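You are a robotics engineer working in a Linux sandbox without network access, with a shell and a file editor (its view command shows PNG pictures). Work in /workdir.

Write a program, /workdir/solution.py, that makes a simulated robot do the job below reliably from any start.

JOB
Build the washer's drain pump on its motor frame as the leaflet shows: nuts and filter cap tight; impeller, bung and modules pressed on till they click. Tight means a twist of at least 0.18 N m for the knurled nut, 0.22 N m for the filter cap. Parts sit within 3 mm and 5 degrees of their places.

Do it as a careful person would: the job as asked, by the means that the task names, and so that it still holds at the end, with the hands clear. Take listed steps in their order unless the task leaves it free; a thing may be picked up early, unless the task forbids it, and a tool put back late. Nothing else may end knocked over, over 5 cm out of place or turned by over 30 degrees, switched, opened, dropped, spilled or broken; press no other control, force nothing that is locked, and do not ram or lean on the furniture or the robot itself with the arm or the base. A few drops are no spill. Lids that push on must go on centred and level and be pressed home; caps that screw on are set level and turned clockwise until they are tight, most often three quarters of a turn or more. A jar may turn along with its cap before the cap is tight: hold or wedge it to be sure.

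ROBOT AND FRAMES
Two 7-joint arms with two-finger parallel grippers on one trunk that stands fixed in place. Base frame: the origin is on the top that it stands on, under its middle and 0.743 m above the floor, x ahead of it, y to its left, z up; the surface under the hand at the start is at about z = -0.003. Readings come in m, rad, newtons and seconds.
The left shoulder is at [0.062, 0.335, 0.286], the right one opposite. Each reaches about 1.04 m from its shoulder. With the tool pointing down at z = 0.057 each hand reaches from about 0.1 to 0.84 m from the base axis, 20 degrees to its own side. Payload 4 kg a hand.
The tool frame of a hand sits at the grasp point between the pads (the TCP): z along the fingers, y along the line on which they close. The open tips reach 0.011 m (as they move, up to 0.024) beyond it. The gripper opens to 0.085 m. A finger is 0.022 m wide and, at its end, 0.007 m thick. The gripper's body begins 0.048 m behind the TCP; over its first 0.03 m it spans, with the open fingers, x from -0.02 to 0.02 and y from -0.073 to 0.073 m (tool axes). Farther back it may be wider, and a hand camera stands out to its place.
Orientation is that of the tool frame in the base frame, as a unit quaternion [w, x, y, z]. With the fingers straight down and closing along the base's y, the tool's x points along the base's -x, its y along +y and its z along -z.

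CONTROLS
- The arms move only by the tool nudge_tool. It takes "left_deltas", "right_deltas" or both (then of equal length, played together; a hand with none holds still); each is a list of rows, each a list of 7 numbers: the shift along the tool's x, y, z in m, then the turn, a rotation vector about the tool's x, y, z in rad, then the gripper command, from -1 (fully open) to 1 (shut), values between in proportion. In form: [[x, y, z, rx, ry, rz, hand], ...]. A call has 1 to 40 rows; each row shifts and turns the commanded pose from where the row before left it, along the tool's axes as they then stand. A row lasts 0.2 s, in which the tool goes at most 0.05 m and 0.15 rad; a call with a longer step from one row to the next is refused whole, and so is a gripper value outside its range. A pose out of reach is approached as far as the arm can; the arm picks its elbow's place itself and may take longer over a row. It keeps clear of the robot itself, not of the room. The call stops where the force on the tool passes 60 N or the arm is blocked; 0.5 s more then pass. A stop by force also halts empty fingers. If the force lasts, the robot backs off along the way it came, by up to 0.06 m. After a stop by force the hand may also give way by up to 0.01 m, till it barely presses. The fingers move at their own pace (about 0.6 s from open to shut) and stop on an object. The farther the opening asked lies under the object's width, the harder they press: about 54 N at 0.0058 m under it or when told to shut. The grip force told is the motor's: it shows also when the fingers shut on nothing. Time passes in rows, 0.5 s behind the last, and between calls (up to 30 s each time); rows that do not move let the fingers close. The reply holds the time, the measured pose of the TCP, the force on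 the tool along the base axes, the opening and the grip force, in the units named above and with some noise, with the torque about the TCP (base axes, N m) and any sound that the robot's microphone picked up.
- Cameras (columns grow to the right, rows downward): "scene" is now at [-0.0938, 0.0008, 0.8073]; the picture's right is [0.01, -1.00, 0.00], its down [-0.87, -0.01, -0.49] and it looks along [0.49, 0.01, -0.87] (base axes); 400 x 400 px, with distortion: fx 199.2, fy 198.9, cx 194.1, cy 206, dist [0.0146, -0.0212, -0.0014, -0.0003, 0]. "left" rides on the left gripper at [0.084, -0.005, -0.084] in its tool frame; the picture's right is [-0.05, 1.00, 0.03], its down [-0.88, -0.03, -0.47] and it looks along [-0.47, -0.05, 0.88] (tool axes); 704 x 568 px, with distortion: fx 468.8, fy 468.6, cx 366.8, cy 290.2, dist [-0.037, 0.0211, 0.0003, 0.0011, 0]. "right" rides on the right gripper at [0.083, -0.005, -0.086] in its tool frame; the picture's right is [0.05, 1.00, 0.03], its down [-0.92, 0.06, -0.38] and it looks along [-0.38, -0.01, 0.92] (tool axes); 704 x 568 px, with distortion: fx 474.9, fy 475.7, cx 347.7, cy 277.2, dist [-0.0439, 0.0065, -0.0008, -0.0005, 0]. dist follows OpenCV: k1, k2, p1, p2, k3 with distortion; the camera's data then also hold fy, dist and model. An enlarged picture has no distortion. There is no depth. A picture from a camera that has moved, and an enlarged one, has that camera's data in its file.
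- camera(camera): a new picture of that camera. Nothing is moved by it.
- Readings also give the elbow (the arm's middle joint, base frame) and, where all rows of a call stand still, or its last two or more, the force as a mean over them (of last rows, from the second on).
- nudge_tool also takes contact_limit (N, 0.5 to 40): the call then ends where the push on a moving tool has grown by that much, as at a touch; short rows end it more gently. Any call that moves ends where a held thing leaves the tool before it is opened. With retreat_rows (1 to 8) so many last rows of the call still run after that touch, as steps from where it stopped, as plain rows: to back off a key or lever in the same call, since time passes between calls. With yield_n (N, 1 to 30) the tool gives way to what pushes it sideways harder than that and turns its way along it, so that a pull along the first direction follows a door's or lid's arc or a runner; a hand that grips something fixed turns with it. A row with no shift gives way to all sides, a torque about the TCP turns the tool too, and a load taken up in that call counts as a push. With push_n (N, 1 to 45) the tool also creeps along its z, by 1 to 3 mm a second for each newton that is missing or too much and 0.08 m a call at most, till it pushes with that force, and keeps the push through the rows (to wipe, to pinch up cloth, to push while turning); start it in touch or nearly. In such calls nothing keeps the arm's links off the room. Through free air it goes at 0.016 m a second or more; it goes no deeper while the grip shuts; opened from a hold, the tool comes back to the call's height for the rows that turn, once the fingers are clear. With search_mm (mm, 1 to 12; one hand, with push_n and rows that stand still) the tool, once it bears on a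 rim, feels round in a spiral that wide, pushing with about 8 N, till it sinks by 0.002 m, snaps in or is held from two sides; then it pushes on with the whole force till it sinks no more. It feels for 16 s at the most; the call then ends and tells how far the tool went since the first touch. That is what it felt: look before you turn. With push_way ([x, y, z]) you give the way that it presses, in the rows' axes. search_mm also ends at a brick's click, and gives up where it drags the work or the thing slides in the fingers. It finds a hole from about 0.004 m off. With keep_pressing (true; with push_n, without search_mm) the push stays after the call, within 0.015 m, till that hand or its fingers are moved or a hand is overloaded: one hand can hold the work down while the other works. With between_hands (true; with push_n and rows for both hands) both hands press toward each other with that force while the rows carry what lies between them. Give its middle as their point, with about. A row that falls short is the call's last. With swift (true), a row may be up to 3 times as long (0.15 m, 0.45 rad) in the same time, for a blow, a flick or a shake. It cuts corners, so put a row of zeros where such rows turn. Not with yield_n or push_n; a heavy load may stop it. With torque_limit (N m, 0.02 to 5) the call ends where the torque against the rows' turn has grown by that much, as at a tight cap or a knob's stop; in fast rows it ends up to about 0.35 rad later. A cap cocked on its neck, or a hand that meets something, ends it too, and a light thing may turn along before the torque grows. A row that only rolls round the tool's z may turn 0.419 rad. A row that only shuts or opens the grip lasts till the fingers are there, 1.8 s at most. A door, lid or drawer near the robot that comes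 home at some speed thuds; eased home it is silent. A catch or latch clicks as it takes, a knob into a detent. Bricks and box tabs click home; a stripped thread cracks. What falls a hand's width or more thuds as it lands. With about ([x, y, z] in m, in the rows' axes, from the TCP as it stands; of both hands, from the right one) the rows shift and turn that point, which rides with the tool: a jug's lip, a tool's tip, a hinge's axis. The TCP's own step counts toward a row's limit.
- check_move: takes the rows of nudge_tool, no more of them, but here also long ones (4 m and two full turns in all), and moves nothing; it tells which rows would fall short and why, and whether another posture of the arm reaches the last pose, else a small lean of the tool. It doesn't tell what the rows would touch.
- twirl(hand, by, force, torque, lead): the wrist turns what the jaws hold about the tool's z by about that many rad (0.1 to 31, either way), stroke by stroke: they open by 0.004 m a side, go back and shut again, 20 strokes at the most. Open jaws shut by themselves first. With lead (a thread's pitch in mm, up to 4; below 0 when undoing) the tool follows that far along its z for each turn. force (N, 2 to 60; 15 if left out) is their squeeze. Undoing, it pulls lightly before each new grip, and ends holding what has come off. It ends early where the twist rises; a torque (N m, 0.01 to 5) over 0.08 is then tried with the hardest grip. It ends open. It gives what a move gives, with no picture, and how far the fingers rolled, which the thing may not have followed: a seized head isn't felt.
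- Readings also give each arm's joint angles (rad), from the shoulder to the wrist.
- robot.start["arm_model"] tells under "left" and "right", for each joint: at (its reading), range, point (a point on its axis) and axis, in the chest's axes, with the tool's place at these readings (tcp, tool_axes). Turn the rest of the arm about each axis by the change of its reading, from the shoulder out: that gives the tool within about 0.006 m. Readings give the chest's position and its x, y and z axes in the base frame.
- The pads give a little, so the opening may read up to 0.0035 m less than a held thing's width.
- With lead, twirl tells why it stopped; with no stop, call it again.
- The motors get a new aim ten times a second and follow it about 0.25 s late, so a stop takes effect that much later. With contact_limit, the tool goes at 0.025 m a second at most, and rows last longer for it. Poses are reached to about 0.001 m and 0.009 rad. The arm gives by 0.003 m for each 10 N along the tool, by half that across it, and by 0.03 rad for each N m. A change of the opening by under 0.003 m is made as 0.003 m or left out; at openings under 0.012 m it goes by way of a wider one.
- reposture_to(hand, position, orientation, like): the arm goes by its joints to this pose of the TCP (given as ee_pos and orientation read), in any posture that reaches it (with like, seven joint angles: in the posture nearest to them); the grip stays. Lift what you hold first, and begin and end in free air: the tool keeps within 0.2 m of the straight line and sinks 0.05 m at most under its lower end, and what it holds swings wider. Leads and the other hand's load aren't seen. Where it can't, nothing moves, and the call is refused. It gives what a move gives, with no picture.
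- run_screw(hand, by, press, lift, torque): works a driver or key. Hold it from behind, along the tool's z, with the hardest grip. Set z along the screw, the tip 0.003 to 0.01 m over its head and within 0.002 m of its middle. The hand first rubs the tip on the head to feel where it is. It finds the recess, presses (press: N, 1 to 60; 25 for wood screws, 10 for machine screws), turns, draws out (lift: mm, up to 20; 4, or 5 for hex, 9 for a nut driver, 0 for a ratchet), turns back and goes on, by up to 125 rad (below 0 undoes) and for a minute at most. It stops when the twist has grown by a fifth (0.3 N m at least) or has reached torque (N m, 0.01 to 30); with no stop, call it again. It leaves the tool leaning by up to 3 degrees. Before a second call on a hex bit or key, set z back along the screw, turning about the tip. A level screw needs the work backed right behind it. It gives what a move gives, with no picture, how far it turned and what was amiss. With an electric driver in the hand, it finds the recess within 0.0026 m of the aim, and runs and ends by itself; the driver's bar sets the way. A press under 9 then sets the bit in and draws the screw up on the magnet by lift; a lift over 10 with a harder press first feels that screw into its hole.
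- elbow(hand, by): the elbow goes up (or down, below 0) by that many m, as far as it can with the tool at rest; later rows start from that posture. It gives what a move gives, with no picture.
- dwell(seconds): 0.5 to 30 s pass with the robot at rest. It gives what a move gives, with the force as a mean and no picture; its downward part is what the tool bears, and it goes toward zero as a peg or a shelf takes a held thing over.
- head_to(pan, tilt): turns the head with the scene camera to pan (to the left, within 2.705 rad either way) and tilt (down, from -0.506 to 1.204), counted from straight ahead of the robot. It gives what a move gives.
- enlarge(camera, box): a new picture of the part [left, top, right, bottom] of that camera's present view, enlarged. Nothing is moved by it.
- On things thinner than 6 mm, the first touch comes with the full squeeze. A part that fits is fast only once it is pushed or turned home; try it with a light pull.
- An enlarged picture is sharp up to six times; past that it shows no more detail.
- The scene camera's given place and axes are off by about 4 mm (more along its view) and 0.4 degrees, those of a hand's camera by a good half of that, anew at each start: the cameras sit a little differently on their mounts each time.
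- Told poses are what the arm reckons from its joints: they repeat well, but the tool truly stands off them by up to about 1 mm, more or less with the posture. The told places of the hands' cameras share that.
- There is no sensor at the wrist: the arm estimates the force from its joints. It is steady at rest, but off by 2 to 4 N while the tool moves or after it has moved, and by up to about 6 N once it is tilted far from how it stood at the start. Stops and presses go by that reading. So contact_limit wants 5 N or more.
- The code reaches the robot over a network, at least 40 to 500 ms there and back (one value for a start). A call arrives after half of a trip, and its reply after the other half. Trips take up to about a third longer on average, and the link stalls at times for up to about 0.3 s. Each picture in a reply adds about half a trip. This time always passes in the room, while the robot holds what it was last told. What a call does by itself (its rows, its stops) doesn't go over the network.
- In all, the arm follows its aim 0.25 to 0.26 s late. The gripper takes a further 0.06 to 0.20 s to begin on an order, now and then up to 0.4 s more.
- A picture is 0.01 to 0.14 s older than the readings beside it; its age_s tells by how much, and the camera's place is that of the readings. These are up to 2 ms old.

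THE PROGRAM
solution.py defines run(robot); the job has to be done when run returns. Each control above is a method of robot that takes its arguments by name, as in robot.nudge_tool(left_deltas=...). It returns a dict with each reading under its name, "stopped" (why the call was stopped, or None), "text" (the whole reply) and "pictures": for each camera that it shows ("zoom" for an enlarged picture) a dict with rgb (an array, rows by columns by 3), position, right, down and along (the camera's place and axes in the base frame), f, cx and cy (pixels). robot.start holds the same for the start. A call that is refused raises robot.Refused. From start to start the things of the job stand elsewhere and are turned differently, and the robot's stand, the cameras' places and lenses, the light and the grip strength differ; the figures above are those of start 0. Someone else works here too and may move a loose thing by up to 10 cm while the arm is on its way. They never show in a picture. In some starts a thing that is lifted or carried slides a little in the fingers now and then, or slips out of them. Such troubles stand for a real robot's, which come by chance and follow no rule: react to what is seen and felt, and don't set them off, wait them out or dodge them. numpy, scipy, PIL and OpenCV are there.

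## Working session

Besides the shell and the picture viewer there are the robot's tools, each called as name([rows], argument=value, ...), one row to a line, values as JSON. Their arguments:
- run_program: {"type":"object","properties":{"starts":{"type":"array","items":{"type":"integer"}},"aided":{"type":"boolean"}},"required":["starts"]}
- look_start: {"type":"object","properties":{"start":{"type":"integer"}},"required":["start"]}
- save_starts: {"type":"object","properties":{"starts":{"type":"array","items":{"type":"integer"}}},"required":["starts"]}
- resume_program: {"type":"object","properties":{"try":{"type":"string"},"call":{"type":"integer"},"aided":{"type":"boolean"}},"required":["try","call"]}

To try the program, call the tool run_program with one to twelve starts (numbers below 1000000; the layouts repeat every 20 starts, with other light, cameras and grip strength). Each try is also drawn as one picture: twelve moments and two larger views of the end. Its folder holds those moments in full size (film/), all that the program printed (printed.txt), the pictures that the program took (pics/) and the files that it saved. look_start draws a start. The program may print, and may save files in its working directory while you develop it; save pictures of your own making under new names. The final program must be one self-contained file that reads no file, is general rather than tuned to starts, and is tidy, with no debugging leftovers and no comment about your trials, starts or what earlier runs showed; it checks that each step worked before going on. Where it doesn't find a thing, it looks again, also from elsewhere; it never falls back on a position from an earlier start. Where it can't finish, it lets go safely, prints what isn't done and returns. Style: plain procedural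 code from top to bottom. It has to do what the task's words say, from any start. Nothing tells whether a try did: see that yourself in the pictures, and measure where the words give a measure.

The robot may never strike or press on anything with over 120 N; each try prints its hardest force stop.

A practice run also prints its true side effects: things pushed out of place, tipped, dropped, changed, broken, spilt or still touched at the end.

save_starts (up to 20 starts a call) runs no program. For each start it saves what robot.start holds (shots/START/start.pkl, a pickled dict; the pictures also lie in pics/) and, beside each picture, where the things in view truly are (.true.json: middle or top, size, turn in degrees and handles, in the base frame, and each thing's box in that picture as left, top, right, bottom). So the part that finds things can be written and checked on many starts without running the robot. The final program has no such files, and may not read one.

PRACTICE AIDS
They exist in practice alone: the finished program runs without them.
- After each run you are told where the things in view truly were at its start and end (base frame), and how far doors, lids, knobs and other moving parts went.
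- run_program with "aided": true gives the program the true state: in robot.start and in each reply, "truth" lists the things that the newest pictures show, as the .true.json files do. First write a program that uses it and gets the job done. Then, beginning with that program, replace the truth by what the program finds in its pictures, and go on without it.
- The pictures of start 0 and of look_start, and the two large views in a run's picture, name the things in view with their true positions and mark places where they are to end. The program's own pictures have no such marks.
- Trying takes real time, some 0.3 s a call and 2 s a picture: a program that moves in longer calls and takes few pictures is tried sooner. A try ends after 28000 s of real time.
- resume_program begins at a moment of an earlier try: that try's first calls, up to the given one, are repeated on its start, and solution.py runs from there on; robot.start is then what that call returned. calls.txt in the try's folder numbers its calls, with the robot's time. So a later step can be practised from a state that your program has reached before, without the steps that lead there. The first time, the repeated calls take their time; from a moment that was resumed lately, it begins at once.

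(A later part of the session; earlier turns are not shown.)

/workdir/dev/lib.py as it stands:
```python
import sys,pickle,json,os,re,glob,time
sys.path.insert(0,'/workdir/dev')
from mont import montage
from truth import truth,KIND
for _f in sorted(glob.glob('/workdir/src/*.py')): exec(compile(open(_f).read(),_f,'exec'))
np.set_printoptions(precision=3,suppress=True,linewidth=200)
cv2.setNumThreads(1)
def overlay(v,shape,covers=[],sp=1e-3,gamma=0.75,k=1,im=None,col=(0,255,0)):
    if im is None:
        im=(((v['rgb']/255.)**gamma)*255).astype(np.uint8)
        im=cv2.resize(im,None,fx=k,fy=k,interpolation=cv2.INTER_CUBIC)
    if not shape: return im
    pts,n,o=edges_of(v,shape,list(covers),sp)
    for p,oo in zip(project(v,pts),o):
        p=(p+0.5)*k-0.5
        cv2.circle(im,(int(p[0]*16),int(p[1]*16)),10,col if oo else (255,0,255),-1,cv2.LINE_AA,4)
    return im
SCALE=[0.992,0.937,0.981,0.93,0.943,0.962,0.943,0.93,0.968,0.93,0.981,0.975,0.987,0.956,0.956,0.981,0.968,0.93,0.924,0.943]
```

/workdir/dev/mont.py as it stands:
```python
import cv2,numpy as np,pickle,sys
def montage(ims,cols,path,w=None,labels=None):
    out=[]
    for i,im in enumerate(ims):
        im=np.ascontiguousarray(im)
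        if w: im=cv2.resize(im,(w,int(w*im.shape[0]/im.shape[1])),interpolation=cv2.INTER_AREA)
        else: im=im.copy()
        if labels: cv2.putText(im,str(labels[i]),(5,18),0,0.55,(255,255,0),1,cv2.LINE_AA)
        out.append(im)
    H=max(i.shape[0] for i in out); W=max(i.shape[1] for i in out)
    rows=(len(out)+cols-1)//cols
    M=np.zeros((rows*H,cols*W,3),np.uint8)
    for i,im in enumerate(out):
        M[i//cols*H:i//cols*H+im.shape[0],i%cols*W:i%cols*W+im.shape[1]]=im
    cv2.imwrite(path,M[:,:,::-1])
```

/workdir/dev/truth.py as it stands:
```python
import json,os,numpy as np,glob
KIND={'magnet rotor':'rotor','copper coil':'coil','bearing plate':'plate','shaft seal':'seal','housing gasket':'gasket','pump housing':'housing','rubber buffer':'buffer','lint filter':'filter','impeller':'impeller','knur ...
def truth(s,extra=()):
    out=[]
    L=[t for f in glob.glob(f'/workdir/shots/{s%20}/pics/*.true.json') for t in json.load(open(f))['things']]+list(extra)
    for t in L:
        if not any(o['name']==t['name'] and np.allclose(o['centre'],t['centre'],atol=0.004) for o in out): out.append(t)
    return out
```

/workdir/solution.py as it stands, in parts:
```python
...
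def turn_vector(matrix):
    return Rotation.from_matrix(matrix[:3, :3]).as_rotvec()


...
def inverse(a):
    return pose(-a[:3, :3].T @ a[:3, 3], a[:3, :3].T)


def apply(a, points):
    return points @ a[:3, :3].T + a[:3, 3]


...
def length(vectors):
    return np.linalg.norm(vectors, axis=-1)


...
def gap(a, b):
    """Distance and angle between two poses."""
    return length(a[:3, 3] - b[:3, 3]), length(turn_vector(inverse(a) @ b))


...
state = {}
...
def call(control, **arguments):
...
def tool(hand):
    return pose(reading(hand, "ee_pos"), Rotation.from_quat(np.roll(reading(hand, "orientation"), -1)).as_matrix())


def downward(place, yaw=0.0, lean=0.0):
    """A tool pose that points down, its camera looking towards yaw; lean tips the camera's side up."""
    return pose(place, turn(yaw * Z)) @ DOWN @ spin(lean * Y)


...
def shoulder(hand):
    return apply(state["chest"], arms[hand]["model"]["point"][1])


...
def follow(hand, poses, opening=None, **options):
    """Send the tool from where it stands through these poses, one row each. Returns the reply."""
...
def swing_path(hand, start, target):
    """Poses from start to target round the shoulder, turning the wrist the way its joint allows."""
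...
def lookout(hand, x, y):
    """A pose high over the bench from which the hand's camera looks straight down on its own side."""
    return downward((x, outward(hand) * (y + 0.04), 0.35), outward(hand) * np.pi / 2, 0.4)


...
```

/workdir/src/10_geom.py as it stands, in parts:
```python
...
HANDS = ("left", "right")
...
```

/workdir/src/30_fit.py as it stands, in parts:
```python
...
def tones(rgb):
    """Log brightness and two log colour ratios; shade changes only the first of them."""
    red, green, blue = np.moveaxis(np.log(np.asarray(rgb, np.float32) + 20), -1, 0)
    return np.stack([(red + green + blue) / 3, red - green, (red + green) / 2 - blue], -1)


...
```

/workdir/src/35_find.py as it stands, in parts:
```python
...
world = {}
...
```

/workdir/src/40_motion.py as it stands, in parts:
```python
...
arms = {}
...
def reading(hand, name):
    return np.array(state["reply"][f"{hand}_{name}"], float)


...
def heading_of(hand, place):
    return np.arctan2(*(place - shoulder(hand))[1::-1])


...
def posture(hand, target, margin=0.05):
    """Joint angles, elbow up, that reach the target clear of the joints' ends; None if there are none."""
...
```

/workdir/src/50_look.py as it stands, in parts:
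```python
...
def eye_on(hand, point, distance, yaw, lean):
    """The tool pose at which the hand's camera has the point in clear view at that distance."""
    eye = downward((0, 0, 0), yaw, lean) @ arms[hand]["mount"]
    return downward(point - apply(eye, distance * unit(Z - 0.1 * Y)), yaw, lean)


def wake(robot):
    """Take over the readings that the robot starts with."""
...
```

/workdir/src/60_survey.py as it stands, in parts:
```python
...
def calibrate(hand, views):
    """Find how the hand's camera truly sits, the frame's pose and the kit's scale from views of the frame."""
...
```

run_program(starts=[20,21,22,23,24,25,26,27,28,29])

```text
start 20: the program ran to its end; ended at 141 s after 67 calls; force stops 0; side effects: none; picture: runs/011_start20/film.png
truly, at the start (base frame, m): magnet rotor middle [0.548, 0.143, 0.029], turned -99.0 degrees; copper coil middle [0.515, -0.181, 0.011], turned 139.0 degrees; copper coil middle [0.634, -0.453, 0.011], turned 159.0 degrees; bearing plate middle [0.255, 0.31, 0.008], turned -103.0 degrees; shaft seal middle [0.437, -0.479, 0.003], turned -131.0 degrees; housing gasket middle [0.351, 0.165, 0.001]; pump housing middle [0.342, -0.029, 0.028], turned -139.0 degrees; rubber buffer middle [0.442, 0.163, 0.002], turned 29.0 degrees; rubber buffer middle [0.296, -0.331, 0.002], turned -78.0 degrees; lint filter middle [0.35, -0.299, 0.019], turned 68.0 degrees; impeller middle [0.353, -0.165, 0.004], turned 74.0 degrees; knurled nut middle [0.548, -0.154, 0.005], turned 23.0 degrees; filter cap middle [0.433, -0.202, 0.018], turned -67.0 degrees; drain bung middle [0.376, 0.076, 0.006], turned 44.0 degrees; cut-out module middle [0.434, -0.27, 0.005], turned -12.0 degrees; capacitor module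 middle [0.352, -0.216, 0.005], turned 132.0 degrees
truly, at the end (base frame, m): magnet rotor middle [0.548, 0.143, 0.029], turned -99.0 degrees; copper coil middle [0.515, -0.181, 0.011], turned 139.0 degrees; copper coil middle [0.634, -0.453, 0.011], turned 159.0 degrees; bearing plate middle [0.255, 0.31, 0.008], turned -103.0 degrees; shaft seal middle [0.437, -0.479, 0.003], turned -131.0 degrees; housing gasket middle [0.351, 0.165, 0.001]; pump housing middle [0.342, -0.029, 0.028], turned -139.0 degrees; rubber buffer middle [0.442, 0.163, 0.002], turned 29.0 degrees; rubber buffer middle [0.296, -0.331, 0.002], turned -78.0 degrees; lint filter middle [0.35, -0.299, 0.019], turned 68.0 degrees; impeller middle [0.353, -0.165, 0.004], turned 74.0 degrees; knurled nut middle [0.548, -0.154, 0.005], turned 23.0 degrees; filter cap middle [0.433, -0.202, 0.018], turned -67.0 degrees; drain bung middle [0.376, 0.076, 0.006], turned 44.0 degrees; cut-out module middle [0.434, -0.27, 0.005], turned -12.0 degrees; capacitor module middle [0.352, -0.216, 0.005], turned 132.0 degrees
right 5 F [485.23 -43.55 -10.28] s 0.9871 touch 0.00
left 5 F [483.22 -42.52  -3.32] s 0.9877 touch -0.90

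start 21: the program ran to its end; ended at 140 s after 64 calls; force stops 0; side effects: none; picture: runs/011_start21/film.png
truly, at the start (base frame, m): magnet rotor middle [0.215, -0.096, 0.022], turned -88.0 degrees; copper coil middle [0.717, -0.303, 0.005], turned 85.0 degrees; copper coil middle [0.409, 0.209, 0.005], turned 84.0 degrees; bearing plate middle [0.426, 0.344, 0.014], turned -88.0 degrees; shaft seal middle [0.302, 0.122, -0.003], turned -171.0 degrees; housing gasket middle [0.268, 0.35, -0.005]; pump housing middle [0.553, -0.228, 0.021], turned -91.0 degrees; rubber buffer middle [0.339, -0.111, -0.004], turned -176.0 degrees; rubber buffer middle [0.386, 0.038, -0.004], turned -23.0 degrees; lint filter middle [0.457, -0.358, 0.013], turned 115.0 degrees; impeller middle [0.483, 0.159, -0.001], turned 136.0 degrees; knurled nut middle [0.473, -0.294, -0.001], turned -116.0 degrees; knurled nut middle [0.239, -0.174, -0.001], turned -133.0 degrees; filter cap middle [0.37, -0.032, 0.012], turned 61.0 degrees; drain bung middle [0.309, 0.193, 0.001], turned -63.0 degrees; cut-out module middle [0.244, 0.167, -0.001], turned -96.0 degrees
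truly, at the end (base frame, m): magnet rotor middle [0.215, -0.096, 0.022], turned -88.0 degrees; copper coil middle [0.717, -0.303, 0.005], turned 85.0 degrees; copper coil middle [0.409, 0.209, 0.005], turned 84.0 degrees; bearing plate middle [0.426, 0.344, 0.014], turned -88.0 degrees; shaft seal middle [0.302, 0.122, -0.003], turned -171.0 degrees; housing gasket middle [0.268, 0.35, -0.005]; pump housing middle [0.553, -0.228, 0.021], turned -91.0 degrees; rubber buffer middle [0.339, -0.111, -0.004], turned -176.0 degrees; rubber buffer middle [0.386, 0.038, -0.004], turned -23.0 degrees; lint filter middle [0.457, -0.358, 0.013], turned 115.0 degrees; impeller middle [0.483, 0.159, -0.001], turned 136.0 degrees; knurled nut middle [0.473, -0.294, -0.001], turned -116.0 degrees; knurled nut middle [0.239, -0.174, -0.001], turned -133.0 degrees; filter cap middle [0.37, -0.032, 0.012], turned 61.0 degrees; drain bung middle [0.309, 0.193, 0.001], turned -63.0 degrees; cut-out module middle [0.244, 0.167, -0.001], turned -96.0 degrees
right [0.54 0.05 0.35] None (np.float64(0.15896296278239208), np.float64(0.2566573063729251))
right [ 0.46 -0.    0.35] None (np.float64(0.04415722933393142), np.float64(0.7505652695471338))
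right [0.51 0.01 0.18] None (np.float64(0.17830010914664204), np.float64(0.845493283162955))
right [0.51 0.   0.18] None (np.float64(0.17975960007383177), np.float64(1.2412404687288339))
right [0.51 0.01 0.18] None (np.float64(0.18182203817005088), np.float64(0.7189424097284837))
right [ 0.49 -0.    0.17] None (np.float64(0.1927898014973516), np.float64(0.938592053714895))
right 5 F [502.85  -2.85  21.92] s 0.8678 touch 0.00
right [ 0.26 -0.59  0.35] None (np.float64(0.6280426418643882), np.float64(1.56055613138402))
left [ 0.48 -0.08  0.36] None (np.float64(0.18177490060620408), np.float64(0.09935114297583768))
left [0.42 0.   0.36] None (np.float64(0.15170020728750705), np.float64(1.4010577701195406))
left [ 0.49 -0.01  0.19] None (np.float64(0.19991359500130226), np.float64(1.4010577701195406))
left [ 0.51 -0.02  0.19] None (np.float64(0.19764210822866393), np.float64(0.5068791725022109))
left [ 0.5  -0.02  0.19] None (np.float64(0.20248493777562443), np.float64(0.604243346109746))
the left camera does not make out the frame
left [ 0.44 -0.03  0.44] None (np.float64(0.15390587089042299), np.float64(1.1625424714188959))

start 22: the program ran to its end; ended at 136 s after 67 calls; force stops 0; side effects: none; picture: runs/011_start22/film.png
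truly, at the start (base frame, m): magnet rotor middle [0.355, -0.176, 0.029], turned -24.0 degrees; copper coil middle [0.233, 0.324, 0.011], turned -47.0 degrees; copper coil middle [0.294, 0.254, 0.011], turned 158.0 degrees; bearing plate middle [0.418, 0.385, 0.015], turned 79.0 degrees; housing gasket middle [0.091, 0.163, 0.001]; pump housing middle [0.462, -0.152, 0.028], turned -91.0 degrees; rubber buffer middle [0.327, 0.109, 0.002], turned -53.0 degrees; rubber buffer middle [0.366, -0.308, 0.002], turned 133.0 degrees; lint filter middle [0.645, 0.282, 0.019], turned -77.0 degrees; knurled nut middle [0.355, -0.089, 0.005], turned -11.0 degrees; knurled nut middle [0.166, 0.223, 0.005], turned 154.0 degrees; filter cap middle [0.503, -0.306, 0.018], turned -119.0 degrees; drain bung middle [0.338, 0.029, 0.006], turned 66.0 degrees; cut-out module middle [0.496, -0.249, 0.005], turned -175.0 degrees; capacitor module middle [0.181, -0.305, 0.005], turned 141.0 degrees; leaflet middle [0.668, 0.02, 0.123], turned -89.0 degrees
truly, at the end (base frame, m): magnet rotor middle [0.355, -0.176, 0.029], turned -24.0 degrees; copper coil middle [0.233, 0.324, 0.011], turned -47.0 degrees; copper coil middle [0.294, 0.254, 0.011], turned 158.0 degrees; bearing plate middle [0.418, 0.385, 0.015], turned 79.0 degrees; housing gasket middle [0.091, 0.163, 0.001]; pump housing middle [0.462, -0.152, 0.028], turned -91.0 degrees; rubber buffer middle [0.327, 0.109, 0.002], turned -53.0 degrees; rubber buffer middle [0.366, -0.308, 0.002], turned 133.0 degrees; lint filter middle [0.645, 0.282, 0.019], turned -77.0 degrees; knurled nut middle [0.355, -0.089, 0.005], turned -11.0 degrees; knurled nut middle [0.166, 0.223, 0.005], turned 154.0 degrees; filter cap middle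 [0.503, -0.306, 0.018], turned -119.0 degrees; drain bung middle [0.338, 0.029, 0.006], turned 66.0 degrees; capacitor module middle [0.181, -0.305, 0.005], turned 141.0 degrees; leaflet middle [0.668, 0.02, 0.123], turned -89.0 degrees; ribbed rest middle [0.443, 0.361, 0.003], turned -146.0 degrees
right 5 F [444.32  67.9   -2.93] s 0.9799 touch 1.79
left 5 F [444.16  67.51  -2.81] s 0.9791 touch -0.51

start 23: the program crashed; ended at 59 s after 26 calls; force stops 0; side effects: none; picture: runs/011_start23/film.png
truly, at the start (base frame, m): magnet rotor middle [0.343, 0.491, 0.025], turned 40.0 degrees; copper coil middle [0.234, 0.131, 0.009], turned 176.0 degrees; copper coil middle [0.318, 0.33, 0.009], turned 52.0 degrees; bearing plate middle [0.266, 0.232, 0.005], turned 174.0 degrees; shaft seal middle [0.344, -0.245, 0.001], turned -55.0 degrees; housing gasket middle [0.345, 0.546, -0.001]; pump housing middle [0.421, -0.089, 0.024], turned -99.0 degrees; rubber buffer middle [0.292, 0.158, 0.0], turned 173.0 degrees; rubber buffer middle [0.525, 0.168, 0.0], turned 169.0 degrees; lint filter middle [0.514, 0.319, 0.017], turned 80.0 degrees; impeller middle [0.36, 0.407, 0.002], turned -133.0 degrees; knurled nut middle [0.554, 0.409, 0.003], turned -16.0 degrees; knurled nut middle [0.215, -0.162, 0.003], turned -1.0 degrees; filter cap middle [0.479, -0.217, 0.015], turned 33.0 degrees; drain bung middle [0.325, 0.049, 0.004], turned -137.0 degrees; cut-out module middle [0.484, 0.056, 0.003], turned 164.0 degrees
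truly, at the end (base frame, m): magnet rotor middle [0.343, 0.491, 0.025], turned 40.0 degrees; copper coil middle [0.234, 0.131, 0.009], turned 176.0 degrees; copper coil middle [0.318, 0.33, 0.009], turned 52.0 degrees; bearing plate middle [0.266, 0.232, 0.005], turned 174.0 degrees; housing gasket middle [0.345, 0.546, -0.001]; pump housing middle [0.421, -0.089, 0.024], turned -99.0 degrees; rubber buffer middle [0.292, 0.158, 0.0], turned 173.0 degrees; rubber buffer middle [0.525, 0.168, 0.0], turned 169.0 degrees; lint filter middle [0.514, 0.319, 0.017], turned 80.0 degrees; impeller middle [0.36, 0.407, 0.002], turned -133.0 degrees; knurled nut middle [0.554, 0.409, 0.003], turned -16.0 degrees; knurled nut middle [0.215, -0.162, 0.003], turned -1.0 degrees; filter cap middle [0.479, -0.217, 0.015], turned 33.0 degrees; drain bung middle [0.325, 0.049, 0.004], turned -137.0 degrees; cut-out module middle [0.484, 0.056, 0.003], turned 164.0 degrees; capacitor module middle [0.506, 0.249, 0.003], turned 167.0 degrees
Traceback (most recent call last):
  File "solution.py", line 869, in run
    V=frame_views(h); D['cal'+h]=strip(V)
  File "solution.py", line 772, in frame_views
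    travel(hand, options[0], OPEN)
    ~~~~~~^^^^^^^^^^^^^^^^^^^^^^^^
  File "solution.py", line 862, in travel
    r=follow(h,line(a,up)+swing_path(h,up,top)+line(top,T),w)
                          ~~~~~~~~~~^^^^^^^^^^
  File "solution.py", line 673, in swing_path
    raise Trouble(f"the {hand} arm does not reach")
<run_path>.Trouble: the right arm does not reach

start 24: the program ran to its end; ended at 154 s after 68 calls; force stops 0; side effects: none; picture: runs/011_start24/film.png
truly, at the start (base frame, m): magnet rotor middle [0.278, 0.111, 0.029], turned -164.0 degrees; copper coil middle [0.368, 0.129, 0.012], turned 176.0 degrees; copper coil middle [0.318, -0.187, 0.012], turned 154.0 degrees; bearing plate middle [0.272, 0.349, 0.008], turned 67.0 degrees; shaft seal middle [0.494, 0.302, 0.004], turned -51.0 degrees; housing gasket middle [0.186, 0.327, 0.002]; pump housing middle [0.415, -0.088, 0.028], turned 164.0 degrees; rubber buffer middle [0.34, 0.278, 0.003], turned -111.0 degrees; rubber buffer middle [0.298, -0.325, 0.003], turned 126.0 degrees; lint filter middle [0.422, 0.227, 0.02], turned -55.0 degrees; impeller middle [0.422, 0.311, 0.005], turned 168.0 degrees; knurled nut middle [0.194, -0.003, 0.006], turned -25.0 degrees; knurled nut middle [0.156, -0.263, 0.006], turned 55.0 degrees; filter cap middle [0.459, -0.298, 0.018], turned 150.0 degrees; cut-out module middle [0.347, 0.072, 0.006], turned -180.0 degrees; capacitor module middle [0.315, 0.143, 0.006], turned -1.0 degrees
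truly, at the end (base frame, m): magnet rotor middle [0.278, 0.111, 0.029], turned -164.0 degrees; copper coil middle [0.368, 0.129, 0.012], turned 176.0 degrees; copper coil middle [0.318, -0.187, 0.012], turned 154.0 degrees; bearing plate middle [0.272, 0.349, 0.008], turned 67.0 degrees; shaft seal middle [0.494, 0.302, 0.004], turned -51.0 degrees; housing gasket middle [0.186, 0.327, 0.002]; pump housing middle [0.415, -0.088, 0.028], turned 164.0 degrees; rubber buffer middle [0.298, -0.325, 0.003], turned 126.0 degrees; lint filter middle [0.422, 0.227, 0.02], turned -55.0 degrees; impeller middle [0.422, 0.311, 0.005], turned 168.0 degrees; knurled nut middle [0.194, -0.003, 0.006], turned -25.0 degrees; knurled nut middle [0.156, -0.263, 0.006], turned 55.0 degrees; filter cap middle [0.459, -0.298, 0.018], turned 150.0 degrees; cut-out module middle [0.347, 0.072, 0.006], turned -180.0 degrees; capacitor module middle [0.315, 0.143, 0.006], turned -1.0 degrees; leaflet middle [0.663, 0.065, 0.125], turned -91.0 degrees
right 5 F [472.13  88.57  -1.58] s 0.9444 touch -2.34
right [0.44 0.07 0.44] None (np.float64(0.021496230855872166), np.float64(0.3844040539356568))
left 5 F [471.96  88.78  -1.37] s 0.9397 touch 1.23

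start 25: the program ran to its end; ended at 134 s after 67 calls; force stops 0; side effects: none; picture: runs/011_start25/film.png
truly, at the start (base frame, m): magnet rotor middle [0.305, -0.404, 0.024], turned -23.0 degrees; copper coil middle [0.336, -0.073, 0.006], turned -33.0 degrees; bearing plate middle [0.59, 0.231, 0.011], turned -17.0 degrees; housing gasket middle [0.135, -0.06, -0.004]; pump housing middle [0.443, -0.367, 0.023], turned -90.0 degrees; rubber buffer middle [0.325, -0.281, -0.003], turned 166.0 degrees; lint filter middle [0.441, 0.037, 0.015], turned 160.0 degrees; impeller middle [0.515, 0.07, 0.0], turned 121.0 degrees; knurled nut middle [0.207, -0.189, 0.0], turned -160.0 degrees; filter cap middle [0.32, -0.162, 0.013], turned -124.0 degrees; drain bung middle [0.538, -0.099, 0.002], turned 2.0 degrees; cut-out module middle [0.236, -0.1, 0.0], turned -20.0 degrees; capacitor module middle [0.585, -0.419, 0.0], turned -148.0 degrees; leaflet middle [0.682, -0.129, 0.121], turned -97.0 degrees; ribbed rest middle [0.479, 0.24, -0.001], turned -154.0 degrees; inlet valve pack middle [0.577, -0.66, 0.073], turned -158.0 degrees
truly, at the end (base frame, m): magnet rotor middle [0.305, -0.404, 0.024], turned -23.0 degrees; copper coil middle [0.336, -0.073, 0.006], turned -33.0 degrees; copper coil middle [0.229, -0.514, 0.006], turned -146.0 degrees; bearing plate middle [0.59, 0.231, 0.011], turned -17.0 degrees; shaft seal middle [0.27, -0.249, -0.002], turned -156.0 degrees; housing gasket middle [0.135, -0.06, -0.004]; pump housing middle [0.443, -0.367, 0.023], turned -90.0 degrees; rubber buffer middle [0.325, -0.281, -0.003], turned 166.0 degrees; lint filter middle [0.441, 0.037, 0.015], turned 160.0 degrees; impeller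 middle [0.515, 0.07, 0.0], turned 121.0 degrees; knurled nut middle [0.241, -0.415, 0.0], turned -75.0 degrees; knurled nut middle [0.207, -0.189, 0.0], turned -160.0 degrees; filter cap middle [0.32, -0.162, 0.013], turned -124.0 degrees; drain bung middle [0.538, -0.099, 0.002], turned 2.0 degrees; cut-out module middle [0.236, -0.1, 0.0], turned -20.0 degrees; capacitor module middle [0.585, -0.419, 0.0], turned -148.0 degrees
right 5 F [ 466.44 -107.87   -0.83] s 0.9647 touch 0.00
left 5 F [ 466.62 -107.39   -7.61] s 0.9624 touch -0.40
left [ 0.44 -0.1   0.44] None (np.float64(0.023961464680122693), np.float64(0.39986055234432805))

start 26: the program ran to its end; ended at 159 s after 67 calls; force stops 0; side effects: none; picture: runs/011_start26/film.png
truly, at the start (base frame, m): magnet rotor middle [0.419, 0.307, 0.028], turned -91.0 degrees; copper coil middle [0.56, -0.021, 0.011], turned 114.0 degrees; copper coil middle [0.268, 0.148, 0.011], turned -18.0 degrees; bearing plate middle [0.336, 0.395, 0.007], turned -25.0 degrees; shaft seal middle [0.514, -0.189, 0.003], turned -1.0 degrees; housing gasket middle [0.258, -0.009, 0.001]; pump housing middle [0.609, -0.368, 0.027], turned 86.0 degrees; lint filter middle [0.404, -0.256, 0.019], turned 97.0 degrees; impeller middle [0.394, -0.159, 0.004], turned 90.0 degrees; knurled nut middle [0.31, -0.11, 0.005], turned 35.0 degrees; knurled nut middle [0.338, -0.054, 0.005], turned 137.0 degrees; filter cap middle [0.262, -0.329, 0.017], turned -170.0 degrees; cut-out module middle [0.404, 0.139, 0.005], turned 132.0 degrees; capacitor module middle [0.464, -0.395, 0.005], turned -109.0 degrees; leaflet middle [0.701, -0.022, 0.137], turned -94.0 degrees; ribbed rest middle [0.505, 0.304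, 0.003], turned -86.0 degrees
truly, at the end (base frame, m): magnet rotor middle [0.419, 0.307, 0.028], turned -91.0 degrees; copper coil middle [0.56, -0.021, 0.011], turned 114.0 degrees; copper coil middle [0.268, 0.148, 0.011], turned -18.0 degrees; bearing plate middle [0.336, 0.395, 0.007], turned -25.0 degrees; shaft seal middle [0.514, -0.189, 0.003], turned -1.0 degrees; housing gasket middle [0.258, -0.009, 0.001]; pump housing middle [0.609, -0.368, 0.027], turned 86.0 degrees; lint filter middle [0.404, -0.256, 0.019], turned 97.0 degrees; impeller middle [0.394, -0.159, 0.004], turned 90.0 degrees; knurled nut middle [0.31, -0.11, 0.005], turned 35.0 degrees; knurled nut middle [0.338, -0.054, 0.005], turned 137.0 degrees; filter cap middle [0.262, -0.329, 0.017], turned -170.0 degrees; cut-out module middle [0.404, 0.139, 0.005], turned 132.0 degrees; capacitor module middle [0.464, -0.395, 0.005], turned -109.0 degrees; drive belt pack middle [0.314, -0.521, 0.027], turned -86.0 degrees; leaflet middle [0.701, -0.022, 0.137], turned -94.0 degrees
right 5 F [482.36  -8.51  -2.98] s 0.9442 touch 1.76
left 5 F [482.53  -7.88  -2.99] s 0.9448 touch -0.51

start 27: the program crashed; ended at 92 s after 46 calls; force stops 0; side effects: none; picture: runs/011_start27/film.png
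truly, at the start (base frame, m): magnet rotor middle [0.321, 0.195, 0.025], turned 8.0 degrees; copper coil middle [0.506, 0.121, 0.008], turned -60.0 degrees; copper coil middle [0.429, -0.369, 0.008], turned -100.0 degrees; bearing plate middle [0.362, 0.352, 0.005], turned 26.0 degrees; shaft seal middle [0.654, 0.31, 0.001], turned -82.0 degrees; housing gasket middle [0.149, 0.238, -0.001]; pump housing middle [0.485, -0.252, 0.024], turned -77.0 degrees; rubber buffer middle [0.391, -0.263, 0.0], turned 103.0 degrees; rubber buffer middle [0.663, -0.322, 0.0], turned -100.0 degrees; lint filter middle [0.197, 0.162, 0.016], turned 88.0 degrees; impeller middle [0.473, 0.148, 0.002], turned -12.0 degrees; knurled nut middle [0.298, -0.236, 0.002], turned 97.0 degrees; knurled nut middle [0.234, -0.326, 0.002], turned 77.0 degrees; filter cap middle [0.549, -0.411, 0.015], turned -93.0 degrees; drain bung middle [0.327, -0.344, 0.004], turned -28.0 degrees; cut-out module middle [0.573, -0.082, 0.002], turned -58.0 degrees
truly, at the end (base frame, m): magnet rotor middle [0.321, 0.195, 0.025], turned 8.0 degrees; copper coil middle [0.506, 0.121, 0.008], turned -60.0 degrees; copper coil middle [0.429, -0.369, 0.008], turned -100.0 degrees; bearing plate middle [0.362, 0.352, 0.005], turned 26.0 degrees; shaft seal middle [0.654, 0.31, 0.001], turned -82.0 degrees; housing gasket middle [0.149, 0.238, -0.001]; pump housing middle [0.485, -0.252, 0.024], turned -77.0 degrees; rubber buffer middle [0.391, -0.263, 0.0], turned 103.0 degrees; rubber buffer middle [0.663, -0.322, 0.0], turned -100.0 degrees; lint filter middle [0.197, 0.162, 0.016], turned 88.0 degrees; impeller middle [0.473, 0.148, 0.002], turned -12.0 degrees; knurled nut middle [0.298, -0.236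, 0.002], turned 97.0 degrees; knurled nut middle [0.234, -0.326, 0.002], turned 77.0 degrees; filter cap middle [0.549, -0.411, 0.015], turned -93.0 degrees; drain bung middle [0.327, -0.344, 0.004], turned -28.0 degrees; cut-out module middle [0.573, -0.082, 0.002], turned -58.0 degrees
right 5 F [493.55 -15.76  -5.04] s 0.9302 touch 2.12
Traceback (most recent call last):
  File "solution.py", line 869, in run
    V=frame_views(h); D['cal'+h]=strip(V)
  File "solution.py", line 772, in frame_views
    travel(hand, options[0], OPEN)
    ~~~~~~^^^^^^^^^^^^^^^^^^^^^^^^
  File "solution.py", line 862, in travel
    r=follow(h,line(a,up)+swing_path(h,up,top)+line(top,T),w)
                          ~~~~~~~~~~^^^^^^^^^^
  File "solution.py", line 673, in swing_path
    raise Trouble(f"the {hand} arm does not reach")
<run_path>.Trouble: the left arm does not reach

start 28: the program ran to its end; ended at 152 s after 67 calls; force stops 0; side effects: none; picture: runs/011_start28/film.png
truly, at the start (base frame, m): magnet rotor middle [0.446, 0.127, 0.024], turned 25.0 degrees; copper coil middle [0.429, -0.217, 0.007], turned -11.0 degrees; copper coil middle [0.304, -0.229, 0.007], turned -56.0 degrees; bearing plate middle [0.485, 0.287, 0.014], turned 29.0 degrees; shaft seal middle [0.411, -0.496, -0.001], turned -164.0 degrees; housing gasket middle [0.275, 0.013, -0.003]; pump housing middle [0.489, -0.388, 0.023], turned -162.0 degrees; lint filter middle [0.292, -0.353, 0.015], turned -56.0 degrees; impeller middle [0.297, -0.51, 0.0], turned -114.0 degrees; knurled nut middle [0.375, -0.154, 0.0], turned -62.0 degrees; filter cap middle [0.379, 0.014, 0.014], turned 30.0 degrees; drain bung middle [0.279, -0.175, 0.002], turned 97.0 degrees;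 cut-out module middle [0.368, -0.393, 0.0], turned 82.0 degrees; capacitor module middle [0.573, -0.151, 0.0], turned 174.0 degrees; leaflet middle [0.703, -0.089, 0.124], turned -84.0 degrees; drive belt pack middle [0.434, -0.612, 0.023], turned -71.0 degrees
truly, at the end (base frame, m): magnet rotor middle [0.446, 0.127, 0.024], turned 25.0 degrees; copper coil middle [0.429, -0.217, 0.007], turned -11.0 degrees; copper coil middle [0.304, -0.229, 0.007], turned -56.0 degrees; bearing plate middle [0.485, 0.287, 0.014], turned 29.0 degrees; shaft seal middle [0.411, -0.496, -0.001], turned -164.0 degrees; housing gasket middle [0.275, 0.013, -0.003]; pump housing middle [0.489, -0.388, 0.023], turned -162.0 degrees; rubber buffer middle [0.202, -0.345, -0.002], turned 21.0 degrees; lint filter middle [0.292, -0.353, 0.015], turned -56.0 degrees; impeller middle [0.297, -0.51, 0.0], turned -114.0 degrees; knurled nut middle [0.375, -0.154, 0.0], turned -62.0 degrees; filter cap middle [0.379, 0.014, 0.014], turned 30.0 degrees; cut-out module middle [0.368, -0.393, 0.0], turned 82.0 degrees; capacitor module middle [0.573, -0.151, 0.0], turned 174.0 degrees; drive belt pack middle [0.434, -0.612, 0.023], turned -71.0 degrees; leaflet middle [0.703, -0.089, 0.124], turned -84.0 degrees
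right 5 F [492.68 -86.49  -7.23] s 0.9670 touch -0.18
left 5 F [492.29 -86.1   -7.28] s 0.9652 touch -0.27
left [ 0.44 -0.08  0.42] None (np.float64(0.03307006537489649), np.float64(0.39638753016525674))

start 29: the program ran to its end; ended at 139 s after 67 calls; force stops 0; side effects: none; picture: runs/011_start29/film.png
truly, at the start (base frame, m): magnet rotor middle [0.243, 0.104, 0.02], turned 21.0 degrees; copper coil middle [0.356, -0.103, 0.004], turned -34.0 degrees; copper coil middle [0.246, -0.319, 0.004], turned -78.0 degrees; bearing plate middle [0.471, 0.427, 0.009], turned -18.0 degrees; shaft seal middle [0.321, -0.026, -0.004], turned -102.0 degrees; housing gasket middle [0.35, 0.287, -0.006]; pump housing middle [0.563, -0.27, 0.019], turned 152.0 degrees; rubber buffer middle [0.346, 0.086, -0.005], turned 2.0 degrees; rubber buffer middle [0.346, 0.043, -0.005], turned 17.0 degrees; lint filter middle [0.514, 0.259, 0.012], turned 171.0 degrees; impeller middle [0.386, 0.042, -0.003], turned -142.0 degrees; knurled nut middle [0.387, 0.192, -0.002], turned 66.0 degrees; knurled nut middle [0.429, 0.335, -0.002], turned 99.0 degrees; filter cap middle [0.273, 0.32, 0.01], turned 125.0 degrees; cut-out module middle [0.45, -0.053, -0.002], turned -102.0 degrees; capacitor module middle [0.47, -0.095, -0.002], turned -18.0 degrees
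truly, at the end (base frame, m): magnet rotor middle [0.243, 0.104, 0.02], turned 21.0 degrees; copper coil middle [0.356, -0.103, 0.004], turned -34.0 degrees; copper coil middle [0.246, -0.319, 0.004], turned -78.0 degrees; bearing plate middle [0.471, 0.427, 0.009], turned -18.0 degrees; housing gasket middle [0.35, 0.287, -0.006]; pump housing middle [0.563, -0.27, 0.019], turned 152.0 degrees; rubber buffer middle [0.346, 0.086, -0.005], turned 2.0 degrees; rubber buffer middle [0.346, 0.043, -0.005], turned 17.0 degrees; lint filter middle [0.514, 0.259, 0.012], turned 171.0 degrees; impeller middle [0.386, 0.042, -0.003], turned -142.0 degrees; knurled nut middle [0.387, 0.192, -0.002], turned 66.0 degrees; knurled nut middle [0.429, 0.335, -0.002], turned 99.0 degrees; filter cap middle [0.273, 0.32, 0.01], turned 125.0 degrees; leaflet middle [0.676, 0.065, 0.122], turned -93.0 degrees; ribbed rest middle [0.544, 0.37, -0.003], turned -76.0 degrees; drive belt pack middle [0.269, -0.452, 0.022], turned -103.0 degrees
right 5 F [473.7   57.39  -9.69] s 0.9323 touch -2.56
left [ 0.51 -0.01  0.33] None (np.float64(0.10518521982757534), np.float64(0.18147848529017868))
left [0.46 0.06 0.14] None (np.float64(0.031532009298492106), np.float64(1.2822567602876045))
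left 5 F [473.69  57.47  -9.8 ] s 0.9368 touch 1.39
```

```bash
cd /workdir && sed -n 24,32p runs/011_start21/calls.txt; cat > dev/t5.py <<'EOF'
exec(open('/workdir/dev/lib.py').read())
_ls=least_squares
def least_squares(f,x,**k):
    r=_ls(f,x,**k); n=(len(r.fun)-9)//6
    print('  n',n,'trim',r.x[:6]*1000,'tilt',r.x[9:11]*1000,'res mm',abs(r.fun[:6*n].reshape(-1,6)*[.25,.25,.25,2,2,2]).max(0)); return r
np.set_printoptions(precision=2)
for s in (20,22,24,25,26,28,29):
    D=pickle.load(open(f'runs/011_start{s}/shots.pkl','rb')); arms.update(D['arms']); world.update(D['w0'])
    for h in HANDS[::-1]:
        V=D['cal'+h]
        for v in V: v['tones']=cv2.GaussianBlur(tones(v['rgb']),(0,0),0.8)
        print(s,h,'lean',np.array([v['tool'][2,0] for v in V]),end='')
        calibrate(h,V)
EOF
python dev/t5.py
cat > dev/e7.py <<'EOF'
np.set_printoptions(precision=2,suppress=True,linewidth=200)
def run(robot):
    wake(robot); h='right'
    print(reading(h,'joint angles'))
    T=eye_on(h,np.array([0.506,0.012,0.02]),0.42*0.9,heading_of(h,np.array([0.506,0.012,0]))-2.9*0.6,0)
    for n in (1,0.9):
      for b in (0,.2,.4):
        U=eye_on(h,np.array([0.506,0.012,0.02]),0.42*n,heading_of(h,np.array([0.506,0.012,0]))-2.9*(1-b),0)
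        print(U[:3,3],posture(h,U))
EOF
```

```text
24 56.0 s enlarge
25 61.0 s nudge_tool
26 61.4 s enlarge
27 70.4 s nudge_tool
28 71.9 s dwell
29 72.3 s enlarge
30 77.4 s nudge_tool
31 78.8 s dwell
32 79.2 s enlarge
20 right lean [ 0. -0. -0.  0.  0.]  n 5 trim [-0.05 -3.54 -1.73  0.65 -0.89  0.05] tilt [0.51 0.97] res mm [0.15 0.17 0.33 2.94 2.33 0.89]
20 left lean [-0. -0.  0.  0. -0.]  n 5 trim [-0.28 -1.66 -0.74  2.17 -1.39  0.63] tilt [0.71 2.41] res mm [0.27 0.23 0.38 1.22 1.27 0.54]
22 right lean [-0.  0. -0. -0.  0.]  n 5 trim [ 0.99 -1.53 -0.67 -0.93  1.93  1.29] tilt [1.34 1.17] res mm [0.21 0.16 0.3  0.85 2.   0.19]
22 left lean [-0.   -0.    0.    0.   -0.01]  n 5 trim [-2.81  2.38  1.49  2.15 -2.5  -0.56] tilt [0.02 0.89] res mm [0.12 0.26 0.53 1.19 0.28 0.66]
24 right lean [-0.  0. -0.  0.  0.]  n 5 trim [ 1.2  -0.94 -0.29  1.19 -3.   -1.38] tilt [-0.52 -0.32] res mm [0.1  0.21 0.51 2.31 1.95 0.54]
24 left lean [-0.01 -0.01  0.   -0.   -0.  ]  n 5 trim [-1.17 -1.89 -1.1  -0.59 -1.52 -0.74] tilt [-0.82  0.85] res mm [0.25 0.08 0.78 1.17 2.8  0.54]
25 right lean [-0.   -0.01  0.01  0.   -0.  ]  n 5 trim [ 1.03  0.54 -0.39 -4.07  0.62  0.8 ] tilt [ 0.63 -0.64] res mm [0.21 0.28 1.02 1.55 1.29 1.13]
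25 left lean [ 0.  0. -0. -0. -0.]  n 5 trim [-0.09 -0.76 -0.24 -2.95 -3.26  0.74] tilt [ 0.46 -0.31] res mm [0.21 0.13 0.35 1.57 1.34 0.65]
26 right lean [-0.    0.01 -0.   -0.   -0.01]  n 5 trim [0.93 1.99 0.75 2.19 2.56 0.33] tilt [-0.87  0.39] res mm [0.07 0.08 0.28 1.15 1.6  0.96]
26 left lean [ 0.  0. -0.  0. -0.]  n 5 trim [ 2.03 -0.23  0.01 -3.49 -1.15  0.24] tilt [-1.92 -1.9 ] res mm [0.09 0.28 0.57 3.04 1.6  0.89]
28 right lean [ 0. -0. -0.  0. -0.]  n 5 trim [ 0.16 -1.99 -0.65 -1.04 -0.34  4.9 ] tilt [ 0.36 -0.3 ] res mm [0.12 0.54 0.21 1.3  1.93 0.46]
28 left lean [ 0.   -0.   -0.   -0.01 -0.  ]  n 5 trim [-2.81  2.74  1.45 -1.94 -1.62 -1.62] tilt [-0.27  1.07] res mm [0.14 0.1  0.34 1.3  1.09 0.95]
29 right lean [-0.  0.  0.  0. -0.]  n 5 trim [-1.08 -0.39 -0.29  3.97 -2.    2.66] tilt [-0.33  0.7 ] res mm [0.16 0.24 0.63 1.92 1.97 0.43]
29 left lean [ 0.04  0.   -0.   -0.12 -0.22]  n 5 trim [ 0.64  0.58  4.58 -2.21 -1.88 -0.44] tilt [-0.91  0.32] res mm [0.04 0.28 0.64 1.68 0.95 0.57]
```

View /workdir/runs/011_start21/film.png

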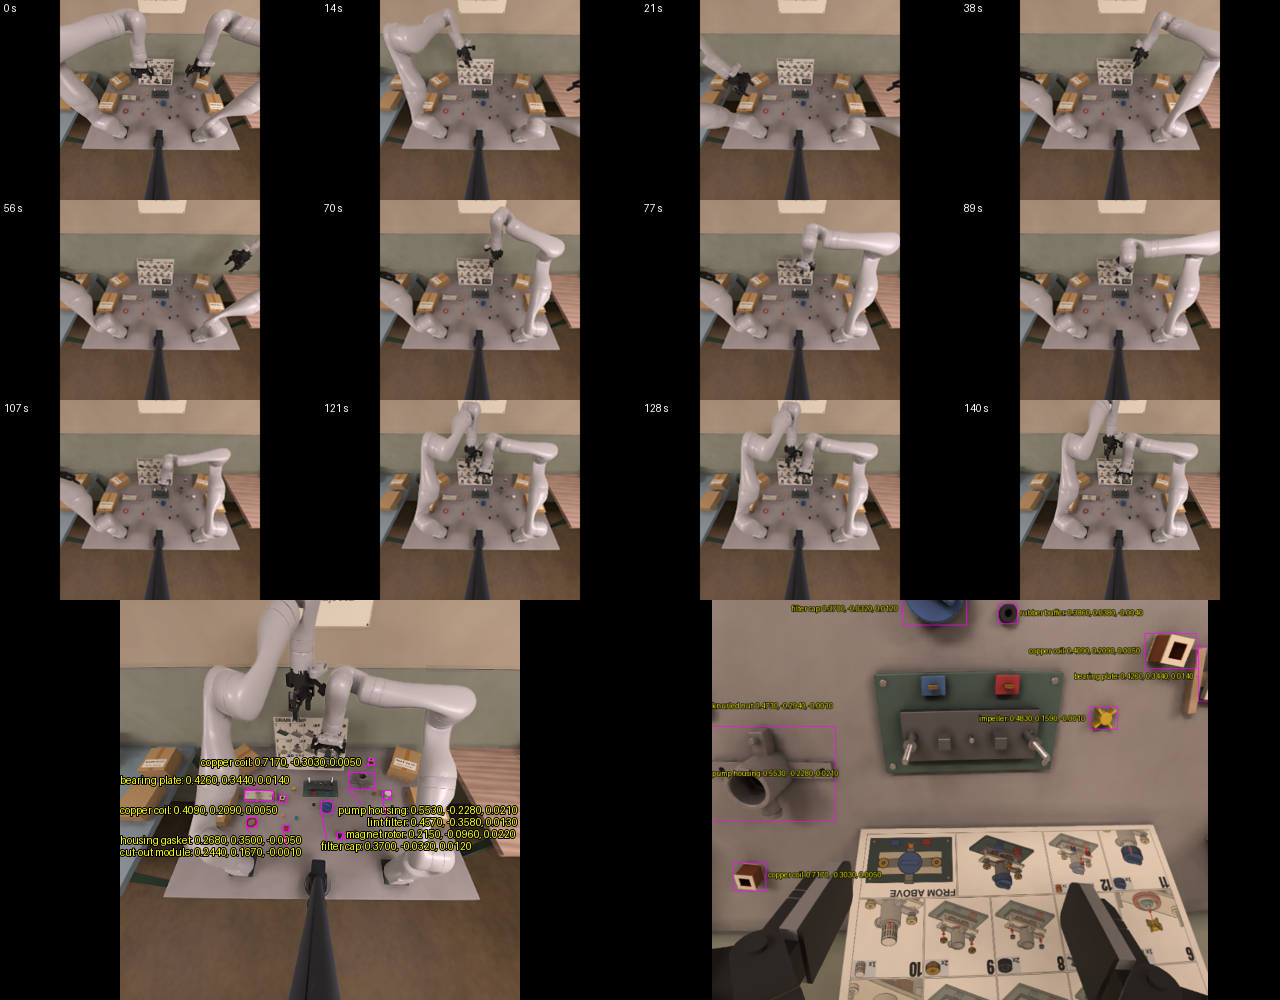

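```bash
cd /workdir && cat > dev/wrap.py <<'EOF'


# ---- dev logging wrapper
import pickle as _pickle, time as _time, os as _os, copy as _copy
np.set_printoptions(precision=2,suppress=True,linewidth=200)
_LOG=open('log.pkl','wb'); _NOTES=open('notes.txt','w'); _N=[0]
def note(*a):
    print(f"[{_N[0]} {state['reply']['time_s']:.0f}s]",*a,file=_NOTES,flush=True)
def _pack(r):
    r=dict(r); r['pictures']={k:dict(p,rgb=cv2.imencode('.png',np.asarray(p['rgb']),[cv2.IMWRITE_PNG_COMPRESSION,1])[1]) for k,p in r.get('pictures',{}).items()}; return r
class _Spy:
    def __init__(s,r): s.r=r; s.start=r.start; s.Refused=r.Refused; _pickle.dump(('start',{},_pack(r.start)),_LOG)
    def __getattr__(s,n):
        def f(**k):
            _N[0]+=1
            try: r=getattr(s.r,n)(**k)
            except s.r.Refused as e: _pickle.dump((n,k,str(e)),_LOG); note('REFUSED',n,e); raise
            _pickle.dump((n,k,_pack(r)),_LOG); _LOG.flush(); return r
        return f
_run=run
def run(robot):
    _run(_Spy(robot))
EOF
cat >> dev/lib.py <<'EOF'
def note(*a): print(*a)
def readlog(run,pics=True):
    f=open(f'/workdir/runs/{run}/log.pkl','rb'); out=[]
    while True:
        try: out.append(pickle.load(f))
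        except Exception: return out
def unpack(r): return dict(r,pictures={k:dict(p,rgb=cv2.imdecode(p['rgb'],1)) for k,p in r.get('pictures',{}).items()})
class Replay:
    class Refused(Exception): pass
    def __init__(s,run,at=0): s.log=readlog(run); s.start=unpack(s.log[0][2]); s.i=at
    def __getattr__(s,n):
        def f(**k):
            s.i+=1
            if s.i>=len(s.log) or s.log[s.i][0]!=n: raise SystemExit(f'replay diverged at {s.i}: {n}')
            r=s.log[s.i][2]
            if isinstance(r,str): raise s.Refused(r)
            return unpack(r)
        return f
EOF
cat > dev/e7.py <<'EOF'
def rows_of(h,poses):
    steps = [inverse(before) @ after for before, after in zip([tool(h)] + poses, poses)]
    return [np.r_[step[:3, 3], turn_vector(step), -1].tolist() for step in steps]
def go(h,T):
    q=posture(h,T,0)
    path=swing_path(h,tool(h),T)
    c=call('check_move',**{h+'_deltas':rows_of(h,path[::-1][::1+len(path)//41][::-1])})
    r=follow(h,path); g=gap(tool(h),T)
    note('P',T[:3,3],'w %.3f'%length(apply(T,-0.31*Z)-shoulder(h)),'mine',q,'real',reading(h,'joint angles'),'gap %.1f %.3f'%(g[0]*1000,g[1]))
    if g[0]>0.01 or g[1]>0.05 or 'short' in c['text'] or _N[0]<3: note('   ',{k:v for k,v in c.items() if k!='pictures'})
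    if g[0]>0.01 or g[1]>0.05:
        try:
            call('reposture_to',hand=h,position=T[:3,3].tolist(),orientation=np.roll(Rotation.from_matrix(T[:3,:3]).as_quat(),1).tolist(),like=q.tolist())
            note('   reposture',reading(h,'joint angles'),gap(tool(h),T))
        except Trouble as e: note(e)
def run(robot):
    wake(robot); go('right',lookout('right',0.26,0.55)); h='left'
    rng=np.random.default_rng(1); n=0
    while n<45:
        T=downward([rng.uniform(0.1,0.7),rng.uniform(-0.2,0.5),0.3],rng.uniform(-3.14,3.14),rng.choice([0,0,0.4,-0.4,1.0]))
        if abs(T[1,3])<0.25 and T[0,3]<0.48: T[2,3]=0.2
        if posture(h,T) is None or length(apply(T,-0.31*Z)-shoulder(h))>0.705 or length((T[:3,3]-shoulder(h))[:2])<0.2 or length(T[:2,3])<0.22 or apply(T,-0.31*Z)[0]<0.12 or apply(T,-0.31*Z)[0]>0.7: continue
        go(h,T); n+=1
EOF
cat src/*.py dev/e7.py dev/wrap.py > solution.py
```

```text
(no output)
```

run_program(starts=[0])

```text
start 0: the program ran to its end; ended at 207 s after 92 calls; force stops 0; side effects: none; picture: runs/012_start0/film.png
truly, at the start (base frame, m): magnet rotor middle [0.548, 0.143, 0.029], turned -99.0 degrees; copper coil middle [0.515, -0.181, 0.011], turned 139.0 degrees; copper coil middle [0.634, -0.453, 0.011], turned 159.0 degrees; bearing plate middle [0.255, 0.31, 0.008], turned -103.0 degrees; shaft seal middle [0.437, -0.479, 0.003], turned -131.0 degrees; housing gasket middle [0.351, 0.165, 0.001]; pump housing middle [0.342, -0.029, 0.028], turned -139.0 degrees; rubber buffer middle [0.442, 0.163, 0.002], turned 29.0 degrees; lint filter middle [0.35, -0.299, 0.019], turned 68.0 degrees; impeller middle [0.353, -0.165, 0.004], turned 74.0 degrees; knurled nut middle [0.204, 0.179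, 0.005], turned -17.0 degrees; knurled nut middle [0.548, -0.154, 0.005], turned 23.0 degrees; filter cap middle [0.433, -0.202, 0.018], turned -67.0 degrees; drain bung middle [0.376, 0.076, 0.006], turned 44.0 degrees; cut-out module middle [0.434, -0.27, 0.005], turned -12.0 degrees; capacitor module middle [0.352, -0.216, 0.005], turned 132.0 degrees
truly, at the end (base frame, m): magnet rotor middle [0.548, 0.143, 0.029], turned -99.0 degrees; copper coil middle [0.515, -0.181, 0.011], turned 139.0 degrees; copper coil middle [0.634, -0.453, 0.011], turned 159.0 degrees; bearing plate middle [0.255, 0.31, 0.008], turned -103.0 degrees; shaft seal middle [0.437, -0.479, 0.003], turned -131.0 degrees; housing gasket middle [0.351, 0.165, 0.001]; pump housing middle [0.342, -0.029, 0.028], turned -139.0 degrees; rubber buffer middle [0.442, 0.163, 0.002], turned 29.0 degrees; rubber buffer middle [0.296, -0.331, 0.002], turned -78.0 degrees; lint filter middle [0.35, -0.299, 0.019], turned 68.0 degrees; impeller middle [0.353, -0.165, 0.004], turned 74.0 degrees; knurled nut middle [0.204, 0.179, 0.005], turned -17.0 degrees; knurled nut middle [0.548, -0.154, 0.005], turned 23.0 degrees; filter cap middle [0.433, -0.202, 0.018], turned -67.0 degrees; drain bung middle [0.376, 0.076, 0.006], turned 44.0 degrees; cut-out module middle [0.434, -0.27, 0.005], turned -12.0 degrees
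```

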